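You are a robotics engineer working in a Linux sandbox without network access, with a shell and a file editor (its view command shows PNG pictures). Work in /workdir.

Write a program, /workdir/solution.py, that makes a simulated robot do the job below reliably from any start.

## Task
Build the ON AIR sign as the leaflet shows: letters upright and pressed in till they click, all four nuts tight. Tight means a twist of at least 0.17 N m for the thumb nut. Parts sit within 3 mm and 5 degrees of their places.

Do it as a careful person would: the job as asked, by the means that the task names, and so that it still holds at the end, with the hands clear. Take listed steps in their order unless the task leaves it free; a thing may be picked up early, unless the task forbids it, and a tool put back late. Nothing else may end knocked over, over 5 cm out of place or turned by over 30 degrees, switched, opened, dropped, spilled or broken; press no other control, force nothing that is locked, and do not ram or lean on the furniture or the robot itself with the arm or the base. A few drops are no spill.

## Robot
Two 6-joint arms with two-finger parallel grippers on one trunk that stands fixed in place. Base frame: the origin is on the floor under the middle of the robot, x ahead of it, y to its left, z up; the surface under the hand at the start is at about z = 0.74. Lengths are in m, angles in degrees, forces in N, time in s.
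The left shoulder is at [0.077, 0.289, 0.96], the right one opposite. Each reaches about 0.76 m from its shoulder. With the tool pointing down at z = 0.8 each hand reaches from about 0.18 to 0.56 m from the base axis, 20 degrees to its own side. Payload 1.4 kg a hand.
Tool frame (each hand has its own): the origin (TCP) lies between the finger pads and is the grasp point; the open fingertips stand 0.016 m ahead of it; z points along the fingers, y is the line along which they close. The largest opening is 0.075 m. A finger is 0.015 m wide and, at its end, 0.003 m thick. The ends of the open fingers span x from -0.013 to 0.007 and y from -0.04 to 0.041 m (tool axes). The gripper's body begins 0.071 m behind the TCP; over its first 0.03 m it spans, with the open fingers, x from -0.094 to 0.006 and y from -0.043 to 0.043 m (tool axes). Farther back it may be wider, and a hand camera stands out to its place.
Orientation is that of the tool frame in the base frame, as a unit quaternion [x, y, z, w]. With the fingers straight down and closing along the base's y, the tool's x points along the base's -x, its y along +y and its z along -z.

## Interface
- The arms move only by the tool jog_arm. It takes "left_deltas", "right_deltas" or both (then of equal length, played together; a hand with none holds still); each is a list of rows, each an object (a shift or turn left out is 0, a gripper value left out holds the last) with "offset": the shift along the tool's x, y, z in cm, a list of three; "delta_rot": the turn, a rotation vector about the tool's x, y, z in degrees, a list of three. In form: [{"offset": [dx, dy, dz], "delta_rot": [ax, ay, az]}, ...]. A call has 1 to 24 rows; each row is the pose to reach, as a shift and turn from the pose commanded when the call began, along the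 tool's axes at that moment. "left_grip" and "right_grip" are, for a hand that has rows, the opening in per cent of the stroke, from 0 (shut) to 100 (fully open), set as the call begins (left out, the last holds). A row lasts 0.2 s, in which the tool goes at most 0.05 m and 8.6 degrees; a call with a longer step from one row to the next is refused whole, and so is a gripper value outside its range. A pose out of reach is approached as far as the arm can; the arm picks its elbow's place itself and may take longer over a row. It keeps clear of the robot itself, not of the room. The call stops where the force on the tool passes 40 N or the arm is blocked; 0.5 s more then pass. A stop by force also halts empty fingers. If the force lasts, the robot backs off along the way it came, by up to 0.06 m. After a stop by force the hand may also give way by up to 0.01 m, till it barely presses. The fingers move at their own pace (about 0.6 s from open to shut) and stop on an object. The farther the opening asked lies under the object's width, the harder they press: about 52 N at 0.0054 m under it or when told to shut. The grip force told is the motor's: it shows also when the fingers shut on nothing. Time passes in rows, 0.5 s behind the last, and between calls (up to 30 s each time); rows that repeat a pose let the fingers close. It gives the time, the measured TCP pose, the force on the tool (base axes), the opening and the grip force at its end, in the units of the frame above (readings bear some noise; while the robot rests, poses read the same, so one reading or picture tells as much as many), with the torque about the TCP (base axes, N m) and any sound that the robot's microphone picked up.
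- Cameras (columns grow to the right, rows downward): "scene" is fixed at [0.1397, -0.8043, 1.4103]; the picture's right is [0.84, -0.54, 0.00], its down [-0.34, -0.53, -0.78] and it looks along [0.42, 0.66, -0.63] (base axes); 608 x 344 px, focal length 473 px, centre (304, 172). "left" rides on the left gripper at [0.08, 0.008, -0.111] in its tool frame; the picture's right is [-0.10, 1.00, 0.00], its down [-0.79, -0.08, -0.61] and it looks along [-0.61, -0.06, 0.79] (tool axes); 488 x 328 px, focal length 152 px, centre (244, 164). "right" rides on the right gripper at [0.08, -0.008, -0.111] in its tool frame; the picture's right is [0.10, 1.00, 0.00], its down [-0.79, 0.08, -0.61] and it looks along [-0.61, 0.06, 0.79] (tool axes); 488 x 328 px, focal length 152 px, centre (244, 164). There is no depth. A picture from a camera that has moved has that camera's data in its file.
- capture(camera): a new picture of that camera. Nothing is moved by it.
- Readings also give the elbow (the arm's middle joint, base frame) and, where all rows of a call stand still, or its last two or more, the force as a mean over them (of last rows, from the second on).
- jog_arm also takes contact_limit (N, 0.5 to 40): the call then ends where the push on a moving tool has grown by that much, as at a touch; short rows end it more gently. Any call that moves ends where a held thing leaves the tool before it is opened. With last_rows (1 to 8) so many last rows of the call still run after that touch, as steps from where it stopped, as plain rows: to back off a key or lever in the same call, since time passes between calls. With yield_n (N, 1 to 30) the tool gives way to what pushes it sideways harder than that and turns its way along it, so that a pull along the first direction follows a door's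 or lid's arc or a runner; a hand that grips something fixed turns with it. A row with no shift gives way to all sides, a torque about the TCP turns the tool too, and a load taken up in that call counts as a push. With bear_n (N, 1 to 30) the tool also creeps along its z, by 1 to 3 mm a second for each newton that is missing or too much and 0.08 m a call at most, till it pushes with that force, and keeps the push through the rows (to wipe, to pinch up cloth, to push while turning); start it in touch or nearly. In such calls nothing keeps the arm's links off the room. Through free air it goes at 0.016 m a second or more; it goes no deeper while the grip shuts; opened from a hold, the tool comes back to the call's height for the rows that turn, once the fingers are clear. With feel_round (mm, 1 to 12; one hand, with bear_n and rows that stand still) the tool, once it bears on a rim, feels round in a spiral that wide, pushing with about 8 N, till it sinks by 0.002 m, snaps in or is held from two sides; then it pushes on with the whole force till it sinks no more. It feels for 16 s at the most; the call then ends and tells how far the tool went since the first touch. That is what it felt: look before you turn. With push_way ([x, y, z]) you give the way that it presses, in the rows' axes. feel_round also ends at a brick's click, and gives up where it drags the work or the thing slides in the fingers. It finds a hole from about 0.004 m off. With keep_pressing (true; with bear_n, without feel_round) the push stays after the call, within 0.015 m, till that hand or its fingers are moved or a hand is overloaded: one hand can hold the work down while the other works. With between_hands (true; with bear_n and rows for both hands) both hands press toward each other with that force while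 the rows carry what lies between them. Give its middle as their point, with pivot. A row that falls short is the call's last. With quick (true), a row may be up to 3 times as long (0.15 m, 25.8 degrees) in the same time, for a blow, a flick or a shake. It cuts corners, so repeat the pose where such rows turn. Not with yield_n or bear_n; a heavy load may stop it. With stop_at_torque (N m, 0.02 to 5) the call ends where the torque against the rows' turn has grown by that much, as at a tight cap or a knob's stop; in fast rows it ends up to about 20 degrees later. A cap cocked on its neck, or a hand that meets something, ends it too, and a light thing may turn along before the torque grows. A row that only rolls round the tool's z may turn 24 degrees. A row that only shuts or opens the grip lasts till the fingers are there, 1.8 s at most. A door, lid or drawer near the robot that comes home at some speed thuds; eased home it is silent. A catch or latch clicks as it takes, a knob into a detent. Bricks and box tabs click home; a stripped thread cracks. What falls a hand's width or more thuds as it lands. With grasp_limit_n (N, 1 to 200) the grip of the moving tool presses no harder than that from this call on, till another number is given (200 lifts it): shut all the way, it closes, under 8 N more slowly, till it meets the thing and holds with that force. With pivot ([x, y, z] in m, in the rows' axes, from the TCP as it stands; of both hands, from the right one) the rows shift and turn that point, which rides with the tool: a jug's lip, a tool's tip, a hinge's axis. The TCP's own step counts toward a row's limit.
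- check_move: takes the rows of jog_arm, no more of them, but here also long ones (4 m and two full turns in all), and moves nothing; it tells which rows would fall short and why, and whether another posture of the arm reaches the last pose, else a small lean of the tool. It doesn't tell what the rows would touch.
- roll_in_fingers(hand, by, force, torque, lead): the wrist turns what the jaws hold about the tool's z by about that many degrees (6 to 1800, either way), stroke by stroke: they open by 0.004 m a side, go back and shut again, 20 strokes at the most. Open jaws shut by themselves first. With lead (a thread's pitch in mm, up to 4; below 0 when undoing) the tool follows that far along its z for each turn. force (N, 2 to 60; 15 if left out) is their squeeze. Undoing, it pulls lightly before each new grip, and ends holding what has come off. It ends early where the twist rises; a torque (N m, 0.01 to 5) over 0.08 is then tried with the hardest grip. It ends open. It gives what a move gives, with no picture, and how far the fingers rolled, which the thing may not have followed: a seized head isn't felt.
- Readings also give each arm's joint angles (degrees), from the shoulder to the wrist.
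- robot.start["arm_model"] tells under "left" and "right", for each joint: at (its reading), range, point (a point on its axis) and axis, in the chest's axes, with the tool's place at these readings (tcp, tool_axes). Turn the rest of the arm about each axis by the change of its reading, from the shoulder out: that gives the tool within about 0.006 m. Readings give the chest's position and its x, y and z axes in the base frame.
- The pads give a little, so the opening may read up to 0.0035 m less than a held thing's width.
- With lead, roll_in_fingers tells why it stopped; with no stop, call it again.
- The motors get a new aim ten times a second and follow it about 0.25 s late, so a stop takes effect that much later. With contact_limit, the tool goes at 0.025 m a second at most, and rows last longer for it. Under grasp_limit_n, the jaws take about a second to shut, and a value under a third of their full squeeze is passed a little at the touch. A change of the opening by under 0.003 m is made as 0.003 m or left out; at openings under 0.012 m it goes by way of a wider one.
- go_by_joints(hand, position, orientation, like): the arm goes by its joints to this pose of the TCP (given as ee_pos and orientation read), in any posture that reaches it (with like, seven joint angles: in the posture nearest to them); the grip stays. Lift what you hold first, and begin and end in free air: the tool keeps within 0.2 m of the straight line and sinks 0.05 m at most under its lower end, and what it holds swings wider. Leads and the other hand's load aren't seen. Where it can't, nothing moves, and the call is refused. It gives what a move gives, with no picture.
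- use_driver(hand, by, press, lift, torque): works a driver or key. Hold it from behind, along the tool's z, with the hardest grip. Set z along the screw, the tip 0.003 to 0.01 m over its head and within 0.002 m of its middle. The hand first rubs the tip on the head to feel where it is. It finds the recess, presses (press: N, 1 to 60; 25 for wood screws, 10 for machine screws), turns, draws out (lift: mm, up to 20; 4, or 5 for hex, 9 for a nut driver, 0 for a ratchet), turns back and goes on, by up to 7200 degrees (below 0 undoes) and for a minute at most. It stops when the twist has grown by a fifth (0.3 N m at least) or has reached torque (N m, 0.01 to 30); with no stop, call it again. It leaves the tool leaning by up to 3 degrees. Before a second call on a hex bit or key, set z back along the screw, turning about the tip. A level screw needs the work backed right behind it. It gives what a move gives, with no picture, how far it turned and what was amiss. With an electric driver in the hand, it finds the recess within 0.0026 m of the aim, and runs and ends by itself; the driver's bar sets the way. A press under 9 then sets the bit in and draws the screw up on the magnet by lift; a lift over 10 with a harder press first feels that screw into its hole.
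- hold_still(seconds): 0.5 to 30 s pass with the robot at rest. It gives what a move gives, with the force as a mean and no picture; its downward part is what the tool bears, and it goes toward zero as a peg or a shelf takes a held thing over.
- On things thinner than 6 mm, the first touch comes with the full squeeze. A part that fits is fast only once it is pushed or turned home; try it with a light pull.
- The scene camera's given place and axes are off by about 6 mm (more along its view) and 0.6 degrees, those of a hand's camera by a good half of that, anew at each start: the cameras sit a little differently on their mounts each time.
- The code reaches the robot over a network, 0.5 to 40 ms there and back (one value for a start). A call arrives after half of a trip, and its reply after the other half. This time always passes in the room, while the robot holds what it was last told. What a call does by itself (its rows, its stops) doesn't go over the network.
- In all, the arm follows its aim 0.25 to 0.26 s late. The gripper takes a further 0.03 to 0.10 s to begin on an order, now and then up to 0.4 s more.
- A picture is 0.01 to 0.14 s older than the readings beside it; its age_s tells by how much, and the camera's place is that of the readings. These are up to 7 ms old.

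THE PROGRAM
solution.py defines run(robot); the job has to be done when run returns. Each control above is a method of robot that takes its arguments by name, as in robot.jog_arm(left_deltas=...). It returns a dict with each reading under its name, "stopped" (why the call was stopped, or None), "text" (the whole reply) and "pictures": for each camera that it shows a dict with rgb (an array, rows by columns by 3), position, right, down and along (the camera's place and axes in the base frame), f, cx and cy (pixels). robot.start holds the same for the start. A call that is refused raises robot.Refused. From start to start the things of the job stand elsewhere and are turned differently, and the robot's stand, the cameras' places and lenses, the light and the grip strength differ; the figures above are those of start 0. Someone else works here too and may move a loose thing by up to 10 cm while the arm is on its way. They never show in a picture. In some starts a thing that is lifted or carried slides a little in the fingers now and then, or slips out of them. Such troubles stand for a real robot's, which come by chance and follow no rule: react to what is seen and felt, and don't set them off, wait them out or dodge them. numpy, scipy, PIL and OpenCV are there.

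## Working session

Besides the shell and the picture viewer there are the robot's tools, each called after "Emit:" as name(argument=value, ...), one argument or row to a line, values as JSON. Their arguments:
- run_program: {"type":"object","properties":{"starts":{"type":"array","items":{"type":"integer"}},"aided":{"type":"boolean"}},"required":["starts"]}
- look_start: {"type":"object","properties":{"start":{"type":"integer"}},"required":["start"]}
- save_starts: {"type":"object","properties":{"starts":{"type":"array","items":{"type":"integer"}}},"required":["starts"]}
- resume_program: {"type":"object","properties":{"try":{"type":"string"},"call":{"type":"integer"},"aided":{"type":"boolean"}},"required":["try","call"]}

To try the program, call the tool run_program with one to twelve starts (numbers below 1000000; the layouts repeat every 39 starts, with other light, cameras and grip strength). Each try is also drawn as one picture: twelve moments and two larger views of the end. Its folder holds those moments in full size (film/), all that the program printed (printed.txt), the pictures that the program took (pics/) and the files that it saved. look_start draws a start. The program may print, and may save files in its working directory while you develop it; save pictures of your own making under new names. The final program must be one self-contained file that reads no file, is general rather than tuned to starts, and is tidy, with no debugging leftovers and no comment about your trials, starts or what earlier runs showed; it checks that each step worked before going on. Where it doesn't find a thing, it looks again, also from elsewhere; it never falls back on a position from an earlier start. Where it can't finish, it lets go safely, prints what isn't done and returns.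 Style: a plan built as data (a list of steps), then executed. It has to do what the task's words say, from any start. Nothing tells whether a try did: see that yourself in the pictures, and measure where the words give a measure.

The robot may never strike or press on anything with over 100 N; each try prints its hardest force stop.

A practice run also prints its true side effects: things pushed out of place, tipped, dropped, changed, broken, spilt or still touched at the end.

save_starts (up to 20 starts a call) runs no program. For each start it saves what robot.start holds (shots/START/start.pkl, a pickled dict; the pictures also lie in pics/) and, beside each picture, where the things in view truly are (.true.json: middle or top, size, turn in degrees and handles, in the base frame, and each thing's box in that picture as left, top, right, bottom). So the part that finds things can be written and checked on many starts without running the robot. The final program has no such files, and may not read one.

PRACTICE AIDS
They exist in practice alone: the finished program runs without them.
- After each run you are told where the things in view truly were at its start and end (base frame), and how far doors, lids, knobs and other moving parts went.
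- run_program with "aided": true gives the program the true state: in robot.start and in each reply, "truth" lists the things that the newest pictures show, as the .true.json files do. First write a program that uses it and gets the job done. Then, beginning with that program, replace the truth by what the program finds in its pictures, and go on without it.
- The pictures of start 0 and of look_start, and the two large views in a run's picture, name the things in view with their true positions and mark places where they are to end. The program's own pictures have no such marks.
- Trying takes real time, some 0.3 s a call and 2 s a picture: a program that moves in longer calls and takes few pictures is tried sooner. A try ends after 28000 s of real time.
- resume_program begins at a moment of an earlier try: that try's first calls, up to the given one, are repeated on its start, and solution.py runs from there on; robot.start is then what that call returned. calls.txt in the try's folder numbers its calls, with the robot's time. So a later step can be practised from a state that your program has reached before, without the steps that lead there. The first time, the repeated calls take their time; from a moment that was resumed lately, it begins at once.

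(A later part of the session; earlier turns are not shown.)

```bash
cd /workdir && cat src/f_hands.py
```

```text
# ---------------------------------------------------------------------------------------------
# Looking round, travelling, picking up and putting down
# ---------------------------------------------------------------------------------------------

# Where the left tool goes to look round, as x, y, z, yaw and outward tilt. The first is its place of rest.
LOOKOUTS = [(0.28, 0.42, 0.93, 0, 0), (0.46, 0.44, 0.92, 30, 10), (0.58, 0.32, 0.92, -10, 30),
            (0.52, 0.10, 0.93, -20, 20), (0.40, 0.10, 0.92, -90, 0), (0.36, 0.08, 0.93, 0, 5)]
PICK_ROOM, RELEASE_ROOM = 0.018, 0.005
HOVER = 0.04
SETTING_PITCH = 17
GRIP_FORCE, DRAG_FORCE = 35, 4.5
PECKS = 24


def lookout_pose(arm, x, y, z, yaw, tilt):
    return shift(x, arm.side * y, z) @ turn(Z, arm.side * yaw) @ turn(Y, -tilt) @ DOWN


def lookout(arm, *place):
    return arm.joints_for(lookout_pose(arm, *place))


@dataclass(eq=False)
class Load:
    """A part in the fingers. Its pose in the tool frame is `pose` as last seen, and `felt` as told by touch.
    `laying` holds the angles at which the cover is to be let down."""
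    kind: str
    pose: np.ndarray
    width: float
    felt: np.ndarray = None
    laying: tuple = ()


class Search:
    """Where a seat may lie from where it is seen, along the tool's x and y, given the pecks that missed it."""
    SPOTS = np.mgrid[-0.0048:0.005:0.0004, -0.0036:0.004:0.0004].reshape(2, -1).T
    CATCHES = np.exp(-0.5 * (norm(SPOTS[:, None] - SPOTS) / 0.0008) ** 2)

    def __init__(self):
        self.chances = (1 + norm(self.SPOTS / (0.002, 0.0012)) ** 2) ** -2.5
        self.drift = np.zeros(2)

    @property
    def aim(self):
        """The likeliest spot, less what the arm tends to land off its aim."""
        return self.SPOTS[np.argmax(self.CATCHES @ self.chances)] - self.drift

    def missed(self, landing):
        self.drift = self.drift + 0.35 * np.clip(landing - self.aim - self.drift, -0.002, 0.002)
        self.chances = self.chances * (1 - 0.75 * special.ndtr((0.0009 - norm(self.SPOTS - landing)) / 0.0003))


class Hands:
    def __init__(self, robot):
        self.robot = robot
        self.arms = [Arm(robot, name) for name in SIDES]
        self.bench = Bench(self.arms)
        self.mishaps = []

    def other(self, arm):
        return self.arms[1 - self.arms.index(arm)]

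    @property
    def clicked(self):
        """Whether the letter now being fitted has been heard to click home."""
        return len(self.bench.letters) < len(POCKETS) and any(arm.heard_click for arm in self.arms)

    def lookouts(self, arm):
        """The postures from which an arm looks round, slightly different ones after each mishap."""
        random = np.random.default_rng(len(self.mishaps))
        for place in LOOKOUTS:
            joints = lookout(arm, *(place + random.uniform(-1, 1, 5) * (0.04, 0.05, 0, 25, 5)))
            fit = self.mishaps and strain(joints) < 3 and (self.bench.leaflet is None or self.gaps(arm, joints[None], STROKE)[0] > 0.018)
            yield joints if fit else lookout(arm, *place)

    def survey(self):
        """Looks round with both hands, calibrates the arms on the case and finds everything."""
        bench, views = self.bench, {}
        for arm in self.arms:
            arm.follow([lookout(arm, *LOOKOUTS[0])], opening=STROKE)
        for arm in self.arms:
            views[arm] = []
            for joints in self.lookouts(arm):
                arm.follow([joints])
                views[arm].append(arm.picture())
            arm.learn_mount(views[arm])
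            fits = [(find_case(arm.aim_view(view), 1), view) for view in views[arm][3:]]
            if not any(fit for fit, _ in fits):
                raise Setback("the case is not to be seen")
            fit, first = max((pair for pair in fits if pair[0]), key=lambda pair: pair[0].agreed.sum())
            if bench.case is None:
                bench.calibration.loosen_case(0, 0, fit.pose)
            bench.calibration.update(arm, first, fit)
            bench.case = bench.calibration.case
            for view in views[arm][::-1]:
                if view is not first:
                    bench.see_case(arm, arm.aim_view(view))
            case = bench.case @ turn(Z, 180 * (bench.case[1, 0] * arm.side < 0))
            for reach, yaw, tilt in ((0.04, -60, 10), (0.12, 50, 10), (0.08, 0, 5)):
                x, y, _ = carry(case, (reach, 0, 0))
                for back in np.arange(0, 0.2, 0.02):
                    joints = lookout(arm, x + 0.02 - back, y * arm.side, 0.885, yaw, tilt + 100 * back)
                    if strain(joints) < 3:
                        arm.follow([joints])
                        views[arm].append(arm.picture())
                        bench.see_case(arm, views[arm][-1])
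                        break
            arm.follow([lookout(arm, *LOOKOUTS[0])])
        views = [arm.aim_view(view) for arm in self.arms for view in views[arm]]
        if not bench.see_stand(views):
            raise Setback("the cover is not to be seen")
        bench.leaflet = find_leaflet(views, bench.stand[0, 3])
        bench.see_table(views)
        for view in views:
            bench.see_parts(view)

    def look_round(self):
        """Looks at the case, the stand and the parts afresh."""
        views = []
        for arm in self.arms:
            for joints in self.lookouts(arm):
                self.travel(arm, joints)
                views.append((arm, *self.look(arm)))
            self.rest(arm)
        self.bench.see_studs([(view, case) for _, view, case in views])
        views = [arm.aim_view(view) for arm, view, _ in views]
        if self.bench.cover_in_stand:
            self.bench.see_stand(views)
        for view in views:
            self.bench.see_parts(view)
        self.bench.see_strays(views)

    def withdraw(self):
        """Sets down what the hands still hold, and takes them to rest, the upper one first."""
        for arm in sorted(self.arms, key=lambda arm: -arm.tool[2, 3]):
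            if arm.load and not arm.holds_load():
                arm.load = None
            if arm.load and self.clicked:
                self.release(arm)
            arm.rise(min(0.04, TABLE + 0.11 - arm.tool[2, 3]))
            if arm.load and arm.load.kind != "cover":
                self.set_aside(arm)
            if not arm.load:
                self.rest(arm)

    def recover(self):
        """Notes where the hands were when something went wrong, frees them and looks round."""
        self.mishaps += [(arm, arm.tool) for arm in self.arms]
        if self.bench.leaflet is not None:
            self.withdraw()
            if not any(arm.load for arm in self.arms):
                self.look_round()

    def finish(self):
        """Frees the hands for good: what cannot be set aside is lowered until it is borne, and let go."""
        try:
            self.withdraw()
        finally:
            for arm in [arm for arm in self.arms if arm.load]:
                path = arm.line(shift(z=TABLE - carry(arm.tool @ arm.load.pose, shape_of(arm.load.kind))[:, 2].min()) @ arm.tool)
                arm.follow([arm.joints, *path[joint_room(path) > 0]], contact_limit=8)
                self.release(arm, STROKE)
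                self.rest(arm)

    def salvage(self, part):
        """Takes a stray part by sight alone and stands it on the table."""
        def see_from(arm):
            view = self.look(arm)[0]
            pose = fit_tile(view, part.kind, part.pose, spread(0.008, 8), view.gripper, (3, 2, 1.2, 0.6, 0, 0, 0))
            if pose is None:
                self.bench.loose.remove(part)
                raise Setback(f"the fallen {part.kind} is not where it was")
            part.pose = pose

        see_from(self.watch(carry(part.pose, shape_of(part.kind)), self.arms))
        if part.pose[2, 3] < TABLE + 0.004 and lean_of(part.pose) < 6:
            part.pose, part.astray = shift(*part.pose[:2, 3], TABLE) @ turn(Z, yaw_of(part.pose)), False
            return
        holds = holds_of(part.kind)
        costs = [self.grasp_costs(arm, part.pose, part.kind, holds, PICK_ROOM, part)[0] + [abs(hold.pitch) / 10 for hold in holds]
                 for arm in self.arms]
        arm, hold = self.cheapest(costs, holds, f"the fallen {part.kind} cannot be taken")
        self.travel(arm, self.hover(arm, self.twin_for(arm, part, hold) @ hold.pose), hold.width + PICK_ROOM)
        see_from(arm)
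        pose = self.twin_for(arm, part, hold)
        descent = Descent(arm, pose @ hold.pose)
        descent.alight((0.004, 0.004), 0.008)
        self.take(descent, part, pose, hold)
        self.set_aside(arm)

    def cheapest(self, costs, choices, failure):
        """The arm and the choice with the least cost, of a row of costs for each arm."""
        if not np.isfinite(np.min(costs)):
            raise Setback(failure)
        side, index = np.unravel_index(np.argmin(costs), np.shape(costs))
        return self.arms[side], choices[index]

    def set_aside(self, arm):
        """Puts the held part down on the nearest free spot."""
        load, spots = arm.load, self.bench.bare[self.bench.room_at(self.bench.bare) > 0.045]
        hold = min(holds_of(load.kind), key=lambda hold: np.abs((hold.pose @ load.pose)[:3, :3] - np.eye(3)).sum())
        for spot in spots[np.argsort(norm(spots - arm.tool[:2, 3]))]:
            cost, pose = self.grasp_costs(arm, shift(*spot, TABLE) @ turn(Z, yaw_of(arm.tool @ load.pose)), load.kind, [hold], PICK_ROOM)
            if cost[0] < 3:
                return self.put_down(arm, pose[0])
        raise Setback(f"there is no room to put the {load.kind} down")

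    def gaps(self, arm, joints, opening, but=None):
        """The clearance of an empty hand at some postures, once the other arm has gone to rest."""
        other = self.other(arm)
        return clearance(arm, joints, opening, self.bench.obstacles(but), other, lookout(other, *LOOKOUTS[0]))

    def gaps_now(self, arm, joints):
        """The clearance at some postures with both hands as they are."""
        other = self.other(arm)
        points = arm.load and carry(arm.load.pose, surface_points(shape_of(arm.load.kind)))
        held = [(other.tool @ other.load.pose, shape_of(other.load.kind))] if other.load else []
        return clearance(arm, joints, arm.opening, self.bench.obstacles() + held, other, other.joints, points)

    def travel(self, arm, goal, opening=None):
        """Takes an arm to a posture by a clear way. The other one goes to rest first, unless it holds something."""
        if not self.other(arm).load:
            self.rest(self.other(arm))
        if opening is not None and opening < arm.opening - 0.002:
            arm.grip(opening)
        self.go(arm, goal)
        if opening is not None and opening > arm.opening + 0.002:
            arm.grip(opening)

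    def go(self, arm, goal):
        path = route(arm, goal, lambda joints: self.gaps_now(arm, joints))
        if path is None:
            raise Setback("no clear way")
        if not arm.follow(path):
            raise Setback("the arm was stopped on its way")

    def rest(self, arm):
        goal = lookout(arm, *LOOKOUTS[0])
        if np.abs(arm.joints - goal).max() > 5:
            self.go(arm, goal)

    def viewpoint(self, arm, points):
        """The posture from which an arm's camera shows most of some points, and how well (0 if not at all)."""
        x, y = points[:, :2].mean(axis=0)
        places = itertools.product(x + np.array([-0.12, -0.06, 0, 0.06]), y * arm.side + np.array([-0.05, 0.03, 0.11, 0.19, 0.27]),
                                   (0.86, 0.9, 0.94), range(-90, 91, 30), (0, 15, 30))
        joints = arm.joints_for(np.array([lookout_pose(arm, *place) for place in places]))
        joints = joints[strain(joints) < 2]
        if not len(joints):
            return None, 0.0
        cameras = arm.true_pose(joints) @ arm.mount
        local = carry(inverse(cameras), points)
        across, down = np.moveaxis(local[..., :2] / np.maximum(local[..., 2:], 1e-3), -1, 0)
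        shown = (np.abs(across) < 1.4) & (down > -0.95) & (down < np.where(np.abs(across) > 0.75, 0.35, -0.2))
        quality = shown * np.minimum((place_of(cameras)[:, None] - points)[..., 2] / norm(local) ** 2, 6) / 6
        balls, radii, _ = arm_balls(self.other(arm), self.other(arm).joints[None], self.other(arm).opening)
        best = None, 0.0
        for index in np.argsort(-quality.mean(axis=1)):
            if quality[index].mean() <= best[1]:
                break
            rays = points - place_of(cameras[index])
            offsets = balls[0, radii > 0.004] - place_of(cameras[index])
            shares = np.clip(offsets @ rays.T / norm(rays) ** 2, 0, 1)
            free = (norm(offsets[:, None] - shares[..., None] * rays) > radii[radii > 0.004, None] + 0.005).all(axis=0)
            if (quality[index] * free).mean() > best[1] and self.gaps_now(arm, joints[index, None])[0] > 0.018:
                best = joints[index], (quality[index] * free).mean()
        return best

    def watch(self, points, arms):
        """Sends that one of these arms to look at some points which will see them best, and returns it."""
        (joints, quality), arm = max(((self.viewpoint(arm, points), arm) for arm in arms), key=lambda pair: pair[0][1])
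        if not quality:
            raise Setback("there is no place to look from")
        self.go(arm, joints)
        return arm

    def costs(self, arm, tools, opening, but, tightness):
        """How awkward tool poses are, how tight, and how like those at which something has gone wrong.
        `tightness` gives the least gap, an ample gap, and the cost of having only the least."""
        joints, (least, ample, penalty) = arm.joints_for(tools), tightness
        costs = strain(joints)
        reached = np.isfinite(costs)
        if reached.any():
            gaps = self.gaps(arm, joints[reached], opening, but)
            costs[reached] += np.where(gaps > least, penalty * (ample - gaps).clip(0) / (ample - least), np.inf)
        for tool in (tool for owner, tool in self.mishaps if owner is arm):
            costs += 3 * (norm(tools[..., :2, 3] - tool[:2, 3]) < 0.025) * (norm(tools[..., :3, 1] - tool[:3, 1]) < 0.4)
        return costs

    def press_costs(self, arm, tools, but=None):
        return self.costs(arm, tools, 0, but, (0.003, 0.012, 3.6))

    def grasp_costs(self, arm, pose, kind, holds, room, but=None):
        """For each hold, the cost of taking it on a part at a pose, and the part's best twin pose for it."""
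        twins = pose @ twins_of(kind)
        tools = twins[None] @ np.array([hold.pose for hold in holds])[:, None]
        costs, widths = 0.5 * np.minimum(strain(arm.joints_for(shift(z=0.03) @ tools)), 6), np.array([hold.width for hold in holds])
        for width in set(widths):
            costs[widths == width] += self.costs(arm, tools[widths == width], width + room, but, (0.001, 0.005, 8))
        return costs.min(axis=1), twins[costs.argmin(axis=1)]

    def twin_for(self, arm, part, hold):
        """That twin of a part's pose on which an arm best takes a hold."""
        cost, twin = self.grasp_costs(arm, part.pose, part.kind, [hold], PICK_ROOM, part)
        if not np.isfinite(cost[0]):
            raise Setback(f"the {part.kind} cannot be taken so")
        return twin[0]

    def hover(self, arm, tool, height=HOVER):
        return arm.way_up(arm.joints_for(tool), tool[2, 3] + height)[-1]

    def look(self, arm):
        """Takes a picture, measures the held part and the case in it, and returns it with the case's pose."""
        view = arm.picture()
        if arm.load:
            self.gauge(arm, view)
        case = self.bench.see_case(arm, view, self.hiding(arm, view))
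        return view, self.bench.case if case is None else case

    @staticmethod
    def hiding(arm, view):
        return [carry(view.tool @ arm.load.pose, shape_of(arm.load.kind))] if arm.load else []

    def gauge(self, arm, view):
        """Measures where the held part sits in the fingers."""
        load = arm.load
        if not arm.holds_load():
            raise Setback(f"the {load.kind} is not in the fingers")
        start, closing = view.tool @ load.felt, np.abs(load.felt[1, :3]) > 0.7
        sigma = np.where(closing, 0.0005, (0.003, 0.003, 0.0003))
        if load.kind in RINGS:
            painting = fit_ring(view, load.kind, start, sigma, view.gripper, -0.001)
            pose = painting and painting.pose
        else:
            pose = fit_tile(view, load.kind, start, spread(sigma, 0.7), np.zeros_like(view.gripper))
        if pose is not None:
            load.pose = inverse(view.tool) @ pose

    def find(self, arm, part, tool_for, opening):
        """Hovers over a part until a picture shows it where it was thought to be; returns that picture."""
        for _ in range(4):
            self.travel(arm, self.hover(arm, tool_for()), opening)
            before, sightings = part.pose, part.sightings
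            view = self.look(arm)[0]
            self.bench.see_parts(view, forget=False)
            if part.sightings == sightings:
                view = self.look(self.watch(carry(part.pose, shape_of(part.kind)), [arm]))[0]
                self.bench.see_parts(view)
                if part.sightings <= 1:
                    break
                self.travel(arm, self.hover(arm, tool_for()))
            if flat_gap(before, part.pose) < 0.008:
                return view
        raise Setback(f"the {part.kind} is not where it was")

    def pick(self, arm, part, hold):
        """Takes a loose part up from the table."""
        view = self.find(arm, part, lambda: self.twin_for(arm, part, hold) @ hold.pose, hold.width + PICK_ROOM)
        twins = part.pose @ twins_of(part.kind)
        if part.kind in RINGS:
            twins = shift(*place_of(part.pose)) @ turn(Z, [yaw_of(arm.tool @ inverse(hold.pose))])
        pose = twins[np.argmax(twins[:, :2, 0] @ (arm.tool @ inverse(hold.pose))[:2, 0])]
        descent = Descent(arm, shift(z=-hold.lift) @ pose @ hold.pose)
        rise = descent.touch(0.004)
        if rise > 0.008:
            raise Setback(f"a finger came down on something beside the {part.kind}")
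        sight = carry(pose, (0, 0, shape_of(part.kind)[-1, 2])) - place_of(view.camera)
        self.take(descent, part, shift(*(sight * rise / sight[2])) @ pose, hold)

    def take(self, descent, part, pose, hold):
        """Comes down on a part that is known to have a pose, and shuts the fingers on it."""
        arm, descent.goal = descent.arm, pose @ hold.pose
        if not descent.alight((0.0025, 0.0012)):
            raise Setback("the arm does not come to its place")
        arm.grip(0, GRIP_FORCE)
        self.bench.loose.remove(part)
        felt = frame(inverse(hold.pose)[:3, :3], place_of(inverse(arm.tool) @ pose) * (1, 0, 1))
        arm.load = Load(part.kind, felt, hold.width, felt)
        self.look(arm)

    def release(self, arm, room=RELEASE_ROOM):
        """Opens the fingers and lifts them clear."""
        arm.grip(arm.load.width + room)
        arm.load = None
        arm.rise(0.03)

    def put_down(self, arm, pose):
        """Sets the held part on the table."""
        self.travel(arm, self.hover(arm, pose @ inverse(arm.load.pose), 0.02))
        self.look(arm)
        Descent(arm, pose @ inverse(arm.load.pose)).touch(0.005)
        lying = arm.tool @ arm.load.pose
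        arm.glide(arm.tool)
        self.bench.loose.append(Part(arm.load.kind, shift(*place_of(lying)[:2], TABLE) @ turn(Z, yaw_of(lying)), sightings=2))
        self.release(arm, PICK_ROOM)

    def lower(self, arm, seat, lip):
        """Feels the lip above a seat with the held part set askew, then pecks until the part has gone past it."""
        load = arm.load

        def goal_for(case, offset):
            return case @ shift(z=lip) @ seat @ offset @ inverse(load.pose)

        askew = shift(y=0.005) if load.kind in RINGS else turn(Z, 9)
        self.travel(arm, self.hover(arm, goal_for(self.bench.case, askew), 0.018))
        descent = Descent(arm, goal_for(self.look(arm)[1], askew), carry(load.pose, shape_of(load.kind)[::2] * 0.5))
        level, past = descent.touch(0.002, -0.008), -min(0.55 * lip, 0.006)
        if level < -0.008:
            return
        if abs(level) > 0.0025:
            load.felt, level = inverse(arm.tool) @ shift(z=-level) @ arm.tool @ load.felt, 0.0
        search = Search()
        for _ in range(PECKS):
            descent.go(0.012)
            goal, axes = goal_for(self.look(arm)[1], shift()), arm.tool[:2, :2]
            descent.goal = shift(*(axes @ search.aim), level) @ goal
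            if descent.touch(0.0015, past) < past or self.clicked:
                return
            search.missed((carry(arm.tool, descent.points) - carry(goal, descent.points)).mean(axis=0)[:2] @ axes)
        raise Setback(f"the {load.kind} does not go onto its place")

    def direct_ways(self, part, place, holds):
        """The cheapest way for each arm to take a part to a place, as (cost, arm, hold, the place's twin)."""
        ways = []
        for arm in self.arms:
            costs, twins = self.grasp_costs(arm, place, part.kind, holds, RELEASE_ROOM, part)
            costs = costs + [abs(hold.pitch) / 10 for hold in holds]
            useful = np.flatnonzero(np.isfinite(costs))
            if len(useful):
                costs = costs[useful] + self.grasp_costs(arm, part.pose, part.kind, [holds[i] for i in useful], PICK_ROOM, part)[0]
                best = useful[costs.argmin()]
                ways.append((costs.min(), arm, holds[best], twins[best]))
        return min(ways, key=lambda way: way[0], default=(np.inf, None, None, None))

    def relay_way(self, part, place, holds):
        """The cheapest way to take a part to a free spot from which an arm can take it on to a place."""
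        spots = self.bench.bare[self.bench.room_at(self.bench.bare, part) > 0.045]
        giver, taker = (min(self.arms, key=lambda arm: norm((place_of(pose) - foot_of(arm.side))[:2])) for pose in (part.pose, place))
        reaches = np.array([norm(spots - foot_of(arm.side)[:2]) for arm in (giver, taker)])
        effort = (30 * (reaches - 0.43).clip(0) + 30 * (0.25 - reaches).clip(0)).sum(axis=0) + norm(spots - part.pose[:2, 3]) + norm(spots - place[:2, 3])
        ways = []
        for _ in range(6):
            spot = spots[effort.argmin()]
            effort = effort + 100 * (norm(spots - spot) < 0.05)
            for yaw in (0,) if part.kind in RINGS else range(0, 360, 45):
                pose = shift(*spot, TABLE) @ turn(Z, yaw)
                cost, *way = self.direct_ways(part, pose, holds_of(part.kind))
                if np.isfinite(cost):
                    before, part.pose = part.pose, pose
                    ways.append((cost + min(self.direct_ways(part, place, holds)[0], 50), *way))
                    part.pose = before
            if any(way[0] < 8 for way in ways):
                break
        return min(ways, key=lambda way: way[0], default=(np.inf, None, None, None))

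    def drag_way(self, part):
        """How to drag a part under the fingertips toward a spot where it can be pinched: the arm, the tool's
        pose from the pressed point, and the part's shift. None if there is no way."""
        top = carry(part.pose, (0, 0, shape_of(part.kind)[-1, 2] - 0.002 * (part.kind in POCKETS)))
        shifts = circle(1, 0, 16)[:, None] * np.arange(0, 0.23, 0.015)[:, None]
        room = self.bench.room_at((top + shifts)[..., :2], part) - radius_of(part.kind)
        free = np.logical_and.accumulate(room >= min(room[0, 0], 0.006), axis=1)
        ways = {}
        for arm in self.arms:
            costs = self.press_costs(arm, shift(*top) @ PRESSES, part) + PRESS_TILTS / 30
            usable = np.argsort(costs)[:min(np.isfinite(costs).sum(), 120)]
            for index in usable[::len(usable) // 15 + 1]:
                along_way = np.full(free.shape, np.inf)
                along_way[free] = self.press_costs(arm, np.array([shift(*(top + by)) for by in shifts[free]]) @ PRESSES[index], part)
                along_way = np.maximum.accumulate(along_way, axis=1) + costs[index] + 30 * norm(shifts)
                for spot in map(tuple, np.argwhere(np.isfinite(along_way) & (norm(shifts) > 0.02))):
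                    if along_way[spot] < ways.get(spot, (np.inf,))[0]:
                        ways[spot] = along_way[spot], arm, PRESSES[index], shifts[spot]
        ways = [way[1:] for way in sorted(ways.values(), key=lambda way: way[0])]
        for arm, press, by in ways:
            if self.grasp_costs(arm, shift(*by) @ part.pose, part.kind, holds_of(part.kind), PICK_ROOM + 0.012, part)[0].min() < 3:
                return arm, press, by
        return min(ways, key=lambda way: norm(top + way[2] - foot_of(way[0].side)), default=None)

    def drag(self, part, arm, press, by):
        """Presses the shut fingertips on a part and draws it along the table."""
        point = shift(z=shape_of(part.kind)[-1, 2]) @ shift(*(-0.005 * by / norm(by) * (part.kind in RINGS))) @ press
        self.find(arm, part, lambda: shift(*place_of(part.pose)) @ point, 0.0)
        tool = shift(*place_of(part.pose)) @ point
        depth = Descent(arm, tool).touch(0.0015 if part.kind in RINGS else 0.004) - 0.003
        for share in np.linspace(0, 1, int(norm(by) / 0.02) + 2)[1:]:
            arm.glide(shift(*(share * by[:2]), depth) @ tool, rest=2)
            depth += np.clip((arm.force[2] - DRAG_FORCE) / 2500, -0.002, 0.002)
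        part.pose, part.sharpness = shift(*by) @ part.pose, 0.0
        arm.rise(HOVER)
        self.bench.see_parts(self.look(arm)[0])

    def sure_parts(self, kind):
        """The loose parts of a kind that have been seen twice, after a second look if there are none."""
        while True:
            parts = [part for part in self.bench.loose if part.kind == kind]
            if not parts:
                raise Setback(f"no {kind} is to be seen")
            if any(part.sightings > 1 for part in parts):
                return [part for part in parts if part.sightings > 1]
            part = max(parts, key=lambda part: part.sharpness)
            self.bench.see_parts(self.look(self.watch(carry(part.pose, shape_of(kind)), self.arms))[0])
            self.bench.loose = [other for other in self.bench.loose if other is not part or part.sightings > 1]

    def fetch(self, kind, seat):
        """Picks a part of a kind up so that it can go onto a seat. Returns the arm and the seat's twin for it."""
        holds = [hold for hold in holds_of(kind) if abs(hold.pitch) <= SETTING_PITCH]
        for _ in range(6):
            for part in [part for part in self.bench.loose if part.kind == kind and part.astray]:
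                self.salvage(part)
            place = self.bench.case @ seat
            parts = sorted(self.sure_parts(kind), key=lambda part: flat_gap(part.pose, place))
            (cost, arm, hold, twin), part = min(((self.direct_ways(part, place, holds), part) for part in parts), key=lambda pair: pair[0][0])
            for other in parts if cost > 7 else ():
                relay_cost, *relay = self.relay_way(other, place, holds)
                if relay_cost + 3 < cost:
                    self.pick(relay[0], other, relay[1])
                    self.put_down(relay[0], relay[2])
                    break
            else:
                if not np.isfinite(cost):
                    way = self.drag_way(part)
                    if way is None:
                        raise Setback(f"no {kind} can be reached")
                    self.drag(part, *way)
                    continue
                twin = inverse(self.bench.case) @ twin
                self.pick(arm, part, hold)
                return arm, twin
        raise Setback(f"the {kind} cannot be brought to its place")
```

```bash
cd /workdir && cat src/c_arm.py src/e_route.py
```

```text
# ---------------------------------------------------------------------------------------------
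# An arm: its true pose, and moves that allow for the friction in its joints
# ---------------------------------------------------------------------------------------------

# How an arm differs from its readings: the joints' offsets, their give per N m of the arm's own weight,
# the slack in the base joint, and the misplacement of the arm's foot and of the tool.
OFFSET, GIVE, SLACK, FOOT, TOOL = slice(0, 6), slice(6, 12), 12, slice(13, 19), slice(19, 25)
FAULT_MEAN = np.r_[np.zeros(6), 0, 0.08, 0.05, 0.7, 1.7, 0, 0.1, 0.01, 0, -0.004, 0, -1.0, 0, np.zeros(6)]
FAULT_SIGMA = np.r_[1, 1, 1, 2.5, 1.5, 2.5, 1e-3, 0.06, 0.06, 0.4, 0.7, 1e-3, 0.06,
                    0.008, 0.008, 0.008, 0.7, 1.0, 0.1, 4e-4, 4e-4, 4e-4, 0.2, 0.2, 0.2]
LAG = np.array([0.11, 0.7, 0.45, 0.38, 0.18, 0.22])
STIFFNESS = np.radians([80.0, 80, 80, 10, 10, 10])
MOST_GIVE = 9.3
TOUCH_FORCE, FRICTION_FORCE = 2.2, 7.0
GIVE_PER_NEWTON = 0.00011
AIM_SCATTER = 0.00085
ROW_SHIFT, ROW_TURN, ROWS = 0.044, 7.5, 24
OVERREACH = 3
SMALL_PART = circle(0.015, 0.01, 4)


class Setback(Exception):
    """Something went wrong that a fresh try may mend."""


class Arm:
    def __init__(self, robot, name):
        self.robot, self.name, self.side = robot, name, SIDES[name]
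        self.fault = FAULT_MEAN.copy()
        self.mount = camera_mount(self.side)
        self.lead = np.zeros(6)
        self.slack = 0.0
        self.load = None
        self.heard_click = False
        self.note(robot.start)

    def hear(self, reply):
        self.heard_click |= any(sound in reply.get("text", "").partition("heard:")[2] for sound in ("snap", "click"))
        return reply

    def note(self, reply):
        """Takes in the readings of a reply."""
        reading = frame(Rotation.from_quat(reply[self.name + "_orientation"]).as_matrix(), reply[self.name + "_ee_pos"])
        joints = backward(self.side, reading)
        self.joints = joints if np.isfinite(joints).all() else np.delete(reply[self.name + "_joint angles"], 2)
        self.opening = reply[self.name + "_gripper_width"]
        self.force = np.array(reply.get(self.name + "_mean force", reply[self.name + "_wrist_force"]))
        self.twist = reply[self.name + "_ft_torque"][Z]
        self.reply = self.hear(reply)
        return reply

    def true_pose(self, joints, fault=None, slack=None):
        """Where the tool is when the joints read so."""
        fault = self.fault if fault is None else fault
        bent = joints + fault[OFFSET] + fault[GIVE] * gravity_load(self.side, joints)
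        bent[..., 0] -= fault[SLACK] * (self.slack if slack is None else slack)
        foot = shift(*foot_of(self.side))
        return foot @ small_motion(fault[FOOT]) @ inverse(foot) @ forward(self.side, bent)[0] @ small_motion(fault[TOOL])

    @property
    def tool(self):
        return self.true_pose(self.joints)

    def joints_for(self, tool, slack=0.0):
        """The readings at which the tool truly has a pose (or each of several)."""
        foot = shift(*foot_of(self.side))
        ideal = foot @ inverse(foot @ small_motion(self.fault[FOOT])) @ tool @ inverse(small_motion(self.fault[TOOL]))
        bent = backward(self.side, ideal)
        joints = bent - self.fault[OFFSET]
        for _ in range(2):
            joints = bent - self.fault[OFFSET] - self.fault[GIVE] * gravity_load(self.side, joints)
        joints[..., 0] += self.fault[SLACK] * slack
        return joints

    def jacobian(self):
        """The tool's shift and turn (base axes, radians) per radian of each joint."""
        poses = forward(self.side, self.joints + np.vstack([np.zeros(6), 0.01 * np.eye(6)]))[0]
        turns = Rotation.from_matrix(poses[1:, :3, :3] @ poses[0, :3, :3].T).as_rotvec()
        return np.c_[place_of(poses[1:]) - place_of(poses[0]), turns].T / np.radians(0.01)

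    def send(self, aims, opening=None, pace=1.0, rest=1, **options):
        """Moves the joints' aims through these values; tells whether they were all reached."""
        aim, rows = self.joints + self.lead, []
        for target in aims:
            start = rows[-1] if rows else aim
            probe = forward(self.side, np.linspace(start, target, 9))[0]
            steps = as_step(inverse(probe[:-1]) @ probe[1:])
            count = 8 * max(norm(steps[:, :3]).max() / ROW_SHIFT, norm(steps[:, 3:]).max() / ROW_TURN) / pace
            rows += list(np.linspace(start, target, int(count) + 2)[1:])
        rows += [rows[-1]] * rest
        if opening is not None:
            options[self.name + "_grip"] = float(np.clip(100 * opening / STROKE, 0, 100))
        for first in range(0, len(rows), ROWS):
            batch = np.array(rows[first:first + ROWS])
            steps = as_step(inverse(forward(self.side, aim)[0]) @ forward(self.side, batch)[0])
            options[self.name + "_deltas"] = [{"offset": list(100 * s[:3]), "delta_rot": list(s[3:])} for s in steps]
            reply = self.note(self.robot.jog_arm(**options))
            if reply["stopped"] or "out of reach" in reply["text"]:
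                self.lead = np.zeros(6)
                return False
            aim = batch[-1]
        self.lead = aim - self.joints
        return True

    def follow(self, path, trust=1.0, **options):
        """Moves the joints through these readings, each aim leading by what its joint will lag. `trust` is the
        share of the remaining error that is put down to bias, and so is allowed for from now on."""
        last, lead, aims = self.joints, self.lead, []
        for joints in np.clip(path, JOINT_LOW + 1, JOINT_HIGH - 1):
            moves = np.abs(joints - last) > 0.012
            lead = np.where(moves, np.sign(joints - last) * LAG, lead)
            self.slack = np.clip(self.slack + (joints[0] - last[0]) / 0.1, -1, 1) if moves[0] else self.slack
            aims += [last + lead] * bool(not aims and moves.any()) + [np.where(moves, joints, last) + lead]
            last = np.where(moves, joints, last)
        done = self.send(aims, **options)
        self.slack = np.clip(self.slack + (self.joints[0] - last[0]) / 0.1, -1, 1)
        weight = COVER_WEIGHT if self.load and self.load.kind == "cover" else 0
        if done and abs(self.force[2] + weight) < TOUCH_FORCE and norm(self.force[:2]) < FRICTION_FORCE:
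            self.lead += trust * (lead.clip(-LAG, LAG) - self.lead)
        return done

    def line(self, goal, start=None, spacing=0.012):
        """The readings along the straight way to a tool pose."""
        start = self.tool if start is None else start
        step = as_step(inverse(start) @ goal)
        return self.joints_for(between(start, goal, 1 + int(max(norm(step[:3]) / spacing, norm(step[3:]) / 6))), self.slack)

    def glide(self, goal, **options):
        path = self.line(goal)
        if joint_room(path).min() < -OVERREACH:
            raise Setback("a place is out of reach")
        return self.follow(path, **options)

    def way_up(self, joints, level):
        """The postures from one straight up to a level, drawn in toward the arm's foot as far as its reach demands."""
        tool = self.true_pose(joints)
        inward = (foot_of(self.side) - place_of(tool))[:2]
        for pull in np.arange(0, 0.2, 0.01) if tool[2, 3] < level else ():
            path = self.line(shift(*(pull * inward / norm(inward)), level - tool[2, 3]) @ tool, tool)
            if strain(path[-1]) < np.inf and joint_room(path).min() > 0:
                return np.vstack([joints, path])
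        return joints[None]

    def rise(self, height):
        if height > 0:
            self.follow(self.way_up(self.joints, self.tool[2, 3] + height))

    def miss(self, goal, points=SMALL_PART):
        """How far these points on the tool lie from where a goal has them: sideways, and up or down."""
        errors = carry(self.tool, points) - carry(goal, points)
        return np.array([norm(errors[:, :2]).max(), abs(errors[:, 2].mean())])

    def grip(self, opening, force=200):
        """Opens or shuts the fingers where they are."""
        self.send([self.joints + self.lead], opening, rest=0, grasp_limit_n=force)

    def holds_load(self):
        return max(0.001, self.load.width - 0.006) < self.opening < self.load.width + 0.003

    def give_under(self, force, point):
        """How far beyond the joints their aims must lie for the tool to push so at a point."""
        wrench = np.r_[force, np.cross(point - place_of(self.tool), force)]
        return self.jacobian().T @ wrench / STIFFNESS

    def picture(self):
        picture = self.hear(self.robot.capture(camera=self.name))["pictures"][self.name]
        return View(picture, self.tool @ self.mount, self.tool, self.opening, self.joints, self.slack)

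    def aim_view(self, view):
        """Gives a view of this arm the pose that the calibration now tells."""
        view.tool = self.true_pose(view.joints, slack=view.slack)
        view.camera = view.tool @ self.mount
        return view

    def learn_mount(self, views):
        """Finds the camera's true place on the hand from the fingers in its pictures."""
        covariance = spread(0.003, 0.3)
        for view in views + views[:1]:
            fit = fit_fingers(self.aim_view(view), covariance + spread(3e-4, 0.01))
            if fit.agreed.min() >= 8:
                self.mount = inverse(fit.pose) @ view.camera
                covariance = inverse(inverse(covariance) + fit.information)


class Descent:
    """A way down to a tool pose. It rocks the tool slightly about some of its points, so that shoulder,
    elbow and wrist all keep moving: a joint that barely moves sticks, and spoils the landing."""
    HOP = 0.014
    ROCKS = np.linspace(-2.5, 2.5, 21)

    def __init__(self, arm, goal, points=SMALL_PART):
        self.arm, self.goal, self.points, self.doubt = arm, goal, points, 6.0
        joints = arm.joints_for(goal)
        self.heading = turn(Z, -arm.side * joints[0])
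        slopes = np.array([arm.joints_for(shift(*step) @ goal) - joints for step in -1e-4 * np.eye(3)]) / 1e-4
        top, hop, bottom = (arm.joints_for(self.pose(height, self.ROCKS)) for height in (0.021, self.HOP, -0.013))
        margins = (np.abs(hop - joints)[:, 1:4] / (AIM_SCATTER * norm(slopes.T)[1:4])).min(axis=1)
        merits = np.where(np.minimum(joint_room(top), joint_room(bottom)) > 1, margins.clip(max=5), -9)
        self.rock = self.ROCKS[np.argmax(merits - 0.5 * np.abs(self.ROCKS) - np.minimum(strain(hop), 9))]

    def pose(self, height, rock):
        pivot = shift(*carry(self.goal, self.points).mean(axis=0)) @ self.heading
        return shift(z=height) @ pivot @ turn(Y, rock * height / self.HOP) @ inverse(pivot) @ self.goal

    def go(self, height, trust=0.0, **options):
        joints = self.arm.joints_for(self.pose(height, self.rock), self.arm.slack)
        if joint_room(joints) < -OVERREACH or not self.arm.follow([joints], trust, **options):
            raise Setback("the arm was stopped on its way down")

    @property
    def borne(self):
        return self.arm.force[2] > TOUCH_FORCE

    @property
    def height(self):
        """How far above the goal the tool is, allowing for its give under a push."""
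        rise = carry(self.arm.tool, self.points) - carry(self.goal, self.points)
        return rise[:, 2].mean() + GIVE_PER_NEWTON * self.arm.force[2]

    def alight(self, tolerance, height=0.0):
        """Hops down to a height until it is met, sideways and vertically; tells whether it was."""
        for attempt in range(8):
            trust = self.doubt / (self.doubt + 1)
            self.doubt = trust + 0.08
            self.go(height + self.HOP)
            self.go(height, trust, pace=0.15, rest=2)
            if (self.arm.miss(self.pose(height, self.rock), self.points) < np.array(tolerance) * (1 + 0.15 * attempt)).all():
                return True
            if self.borne and self.height > height + 0.004:
                break
        return False

    def lean(self):
        """Pushes straight down a little: a far-stretched arm is too soft to feel a touch otherwise."""
        push = self.arm.give_under(np.array([0, 0, -TOUCH_FORCE]), carry(self.arm.tool, self.points).mean(axis=0))
        self.arm.send([self.arm.joints + self.arm.lead + push], pace=0.15, rest=2)

    def touch(self, tolerance, enough=-1.0):
        """Goes down until something bears the tool or a height is passed; returns the height reached."""
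        if self.alight((tolerance, 0.004), 0.006) or not self.borne:
            for height in (-0.005, -0.009, -0.013):
                self.go(height, pace=0.08, rest=2)
                if not self.borne and self.height > max(height + 0.003, enough):
                    self.lean()
                if self.borne or self.height < enough:
                    break
            else:
                raise Setback("nothing was felt where something should be")
        return self.height


class Calibration:
    """A Kalman filter over both arms' faults and the case's x, y and yaw, fed with views of the case."""
    JITTER = spread(3e-4, 0.07)

    def __init__(self, arms):
        self.arms = arms
        self.state = np.r_[np.tile(FAULT_MEAN, len(arms)), np.zeros(3)]
        self.covariance = np.diag(np.r_[np.tile(FAULT_SIGMA, len(arms)), 1, 1, 100] ** 2)
        self.probes = np.r_[np.tile(FAULT_SIGMA, len(arms)), 1e-3, 1e-3, 0.1] * 0.01

    @staticmethod
    def case_at(state):
        return shift(*state[-3:-1], TABLE) @ turn(Z, state[-1])

    @property
    def case(self):
        return self.case_at(self.state)

    def fault_of(self, arm, state):
        return state[:-3].reshape(len(self.arms), -1)[self.arms.index(arm)]

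    def loosen_case(self, distance, degrees, pose=None):
        """Allows for the case having been moved, to about a pose if one is given."""
        self.covariance[-3:, -3:] += np.diag([distance, distance, degrees]) ** 2
        if pose is not None:
            self.state[-3:] = *place_of(pose)[:2], yaw_of(pose)

    def predict(self, arm, view, state):
        """The case in the tool's frame, its slopes by the state, and its scatter from the arm's jitter."""
        def seen(at):
            return inverse(arm.true_pose(view.joints, self.fault_of(arm, at), view.slack)) @ self.case_at(at)

        case = seen(state)
        slopes = as_step(inverse(case) @ np.array([seen(state + probe) for probe in np.diag(self.probes)])).T / self.probes
        lever = as_step(inverse(case) @ np.array([small_motion(step) for step in 1e-4 * np.eye(6)]) @ case).T / 1e-4
        return case, slopes, lever @ self.JITTER @ lever.T

    def doubt(self, arm, view):
        """The covariance of the case's pose in a view."""
        _, slopes, jitter = self.predict(arm, view, self.state)
        return slopes @ self.covariance @ slopes.T + jitter

    def surprise(self, arm, view, fit):
        """By how many standard deviations a fit is off: if the case has stayed put, and if it has slid."""
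        error = as_step(inverse(self.case) @ fit.pose)
        scatter = self.doubt(arm, view) + 2 * inverse(fit.information + 1e-3 * np.eye(6))
        return [np.sqrt(error @ np.linalg.solve(scatter + slide, error)) for slide in (0, spread((0.1, 0.1, 0), (0, 0, 30)))]

    def update(self, arm, view, fit):
        """Learns from the case as fitted in a view, and brings the view's pose up to date."""
        measured, state = inverse(view.tool) @ fit.pose, self.state
        for _ in range(3):
            case, slopes, jitter = self.predict(arm, view, state)
            scatter = slopes @ self.covariance @ slopes.T + jitter + 2 * inverse(fit.information + 1e-3 * np.eye(6))
            gain = self.covariance @ slopes.T @ inverse(scatter)
            state = self.state + gain @ (as_step(inverse(case) @ measured) + slopes @ (state - self.state))
        self.state, self.covariance = state, self.covariance - gain @ scatter @ gain.T
        for each in self.arms:
            each.fault = self.fault_of(each, state)
        return arm.aim_view(view).tool @ measured


# ---------------------------------------------------------------------------------------------
# Keeping the arms clear of things, and choosing how to hold a part
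# ---------------------------------------------------------------------------------------------

def finger_balls():
    """Balls (x, y, z, radius) over a finger, with y counted outward from its gripping face."""
    balls = []
    for z, back, thickness in ((17, -4, 3), (9, -11, 3.6), (1, -18, 5), (-8, -26, 7.5), (-18, -35, 10),
                               (-30, -47, 15), (-42, -64, 20), (-55, -87, 22)):
        for x in np.linspace(back, 6, min(int((6 - back) / 9) + 2, 8)):
            balls += [(x, y, z, 1.5 + 0.05 * (17 - z)) for y in (0, thickness)]
    return np.array(balls) / 1000


FINGER_BALLS = finger_balls()
HAND_BALLS = np.array([(x, y, z, 12) for x in (-88, -66, -44, -22, 0) for y in (-36, -12, 12, 36) for z in (-76, -94)] +
                      [(-44, 0, z, 36) for z in (-115, -140, -166)] +
                      [(10, 0, -125, 16), (35, 0, -122, 16), (58, 0, -120, 16), (85, 0, -117, 27)]) / 1000
FINGER_FACE = FINGER_BALLS[FINGER_BALLS[:, 1] == 0, :3]
FINGER_SKIM = 0.003
SLAB = box_corners((-0.2, -0.45, 0.80), (0.17, 0.45, 0.865))


def arm_balls(arm, joints, opening):
    """Balls over the fingers, the hand and the links at each of several postures, as centres and radii."""
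    tool = arm.true_pose(joints)
    ideal, links = forward(arm.side, joints)
    shoulder, elbow, pitch, yaw = np.moveaxis(carry(tool @ inverse(ideal), links), 1, 0)
    motor = np.cross(pitch - yaw, turn(Z, -arm.side * joints[:, 0])[:, :3, 1])
    hand = np.vstack([np.c_[on_finger(FINGER_BALLS[:, :3], sign, opening), FINGER_BALLS[:, 3]] for sign in (-1, 1)] + [HAND_BALLS])
    limbs = [yaw - 0.55 * motor] + [pitch + share * (elbow - pitch) for share in (0, 0.2, 0.4, 0.6, 0.8, 1)]
    centres = np.concatenate([carry(tool, hand[:, :3]), np.stack(limbs, axis=1)], axis=1)
    return centres, np.r_[hand[:, 3], np.full(len(limbs), 0.04)], np.linspace(shoulder, elbow, 6, axis=1)


def clearance(arm, joints, opening, obstacles, other, other_joints, load=None):
    """The least gap at each posture between the arm (with the points of its load, in the tool frame) and
    the table, the obstacles and the rest of the robot. Gaps over 0.02 m are not told apart."""
    centres, radii, upper_arm = arm_balls(arm, joints, opening)
    hand, bulky = radii < 0.04, radii > 0.015
    neighbour, sizes, _ = arm_balls(other, other_joints[None], other.opening)
    neighbour, sizes = neighbour[0, sizes > 0.01], sizes[sizes > 0.01]
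    gaps = np.minimum((norm(centres[:, bulky, None] - neighbour) - radii[bulky, None] - sizes).min(axis=(1, 2)) - 0.01,
                      (norm(centres[:, bulky & hand, None] - upper_arm[:, None]).min(axis=2) - radii[bulky & hand]).min(axis=1) - 0.05)
    centres[:, radii < 0.01, 2] += FINGER_SKIM
    if load is not None:
        centres, radii = np.concatenate([centres, carry(arm.true_pose(joints), load)], axis=1), np.r_[radii, np.zeros(len(load))]
    lowest = centres[..., 2] - radii
    gaps = np.minimum(gaps, lowest.min(axis=1) - TABLE).clip(max=0.02)

    def keep_off(corners, rows, columns, local):
        outside = np.maximum(corners[0] - local, local - corners[-1])
        np.minimum.at(gaps, rows, norm(outside.clip(0)) + outside.max(axis=1).clip(max=0) - radii[columns])

    for pose, corners in obstacles:
        low, high = carry(pose, corners).min(axis=0) - 0.02, carry(pose, corners).max(axis=0) + 0.02
        rows, columns = np.nonzero((lowest < high[2]) & (centres[..., 0] + radii > low[0]) & (centres[..., 0] - radii < high[0]))
        keep_off(corners, rows, columns, carry(inverse(pose), centres[rows, columns]))
    as_read = carry(forward(arm.side, joints)[0] @ inverse(arm.true_pose(joints)), centres)
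    rows, columns = np.nonzero(as_read[..., 0] - radii < SLAB[-1, 0] + 0.02)
    keep_off(SLAB, rows, columns, as_read[rows, columns])
    return gaps


def surface_points(corners, spacing=0.012):
    """Points over a box."""
    axes = [np.linspace(a, b, int((b - a) / spacing) + 2) for a, b in zip(corners[0], corners[-1])]
    return np.array(list(itertools.product(*axes)))


def route(arm, goal, gaps_at):
    """The lowest clear way to a posture: up, across and down. None if there is none."""
    best, best_margin = None, -0.008
    clear = arm.tool[2, 3] + 0.02 * (gaps_at(arm.joints[None])[0] < 0.006)
    for level in TABLE + np.array([0.045, 0.065, 0.085, 0.11, 0.135, 0.16, 0.19, 0.22]):
        up, down = arm.way_up(arm.joints, max(level, clear)), arm.way_up(goal, level)[::-1]
        across = np.linspace(up[-1], down[0], 2 + int(np.abs(down[0] - up[-1]).max() / 1.5))
        path = np.vstack([up, across, down])
        places = place_of(forward(arm.side, path)[0])
        gaps, gone = gaps_at(path), np.r_[0, np.cumsum(norm(np.diff(places, axis=0)))]
        wanted = np.minimum(gaps[0] + 0.2 * (gone - 0.04).clip(0), gaps[-1] + 0.2 * (gone[-1] - gone - 0.04).clip(0))
        margin = (gaps - (wanted - 0.002).clip(max=0.016)).min()
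        if margin > best_margin + 0.001:
            best, best_margin = np.vstack([up[2::2], up[-1], down[0], down[::-2][::-1]]), margin
        if margin >= 0:
            break
    return best


@dataclass(frozen=True, eq=False)
class Hold:
    """A way to hold a part: the tool's pose in the part's frame, the part's width between the fingers,
    the tool's pitch, and the height of the fingertips above the part's foot."""
    pose: np.ndarray
    width: float
    pitch: float
    lift: float


def holds_of(kind):
    lift = {"sleeve": 0.006, "nut": 0.0035}.get(kind, 0.0075)
    sides = [(0, 2 * RINGS[kind].radius)] if kind in RINGS else [(0, 0.052), (180, 0.052), (90, 0.042), (270, 0.042)]
    holds = []
    for (yaw, width), pitch in itertools.product(sides, (0, -5, 5, -10, 10, -17, 17, -25, 25, -33, 33, -40, 40, -47, 47)):
        pose = turn(Z, yaw) @ turn(Y, -pitch) @ DOWN @ shift(z=-0.011)
        holds.append(Hold(shift(z=lift - carry(pose, FINGER_FACE)[:, 2].min()) @ pose, width, pitch, lift))
    return holds


def presses():
    """Tool poses that put the lowest point of the shut fingertips at the origin."""
    heading, tilt, roll = np.array(list(itertools.product(range(-90, 91, 10), range(0, 66, 7), range(-135, 136, 15)))).T
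    poses = (turn(Z, heading) @ turn(Y, -tilt) @ turn(Z, roll) @ DOWN)[(tilt > 0) | (heading == 0)]
    tips = carry(poses, FINGER_FACE[:5])
    weights = special.softmax(-tips[..., 2:] / 0.001, axis=1)
    poses[:, :3, 3] = -(tips * weights).sum(axis=1)
    return poses


PRESSES = presses()
PRESS_TILTS = 180 - lean_of(PRESSES)


def twins_of(kind):
    """The turns that leave a part looking the same."""
    return turn(Z, np.arange(0, 360, 15 if kind in RINGS else 180 if kind in SAME_UPSIDE_DOWN else 360))
```

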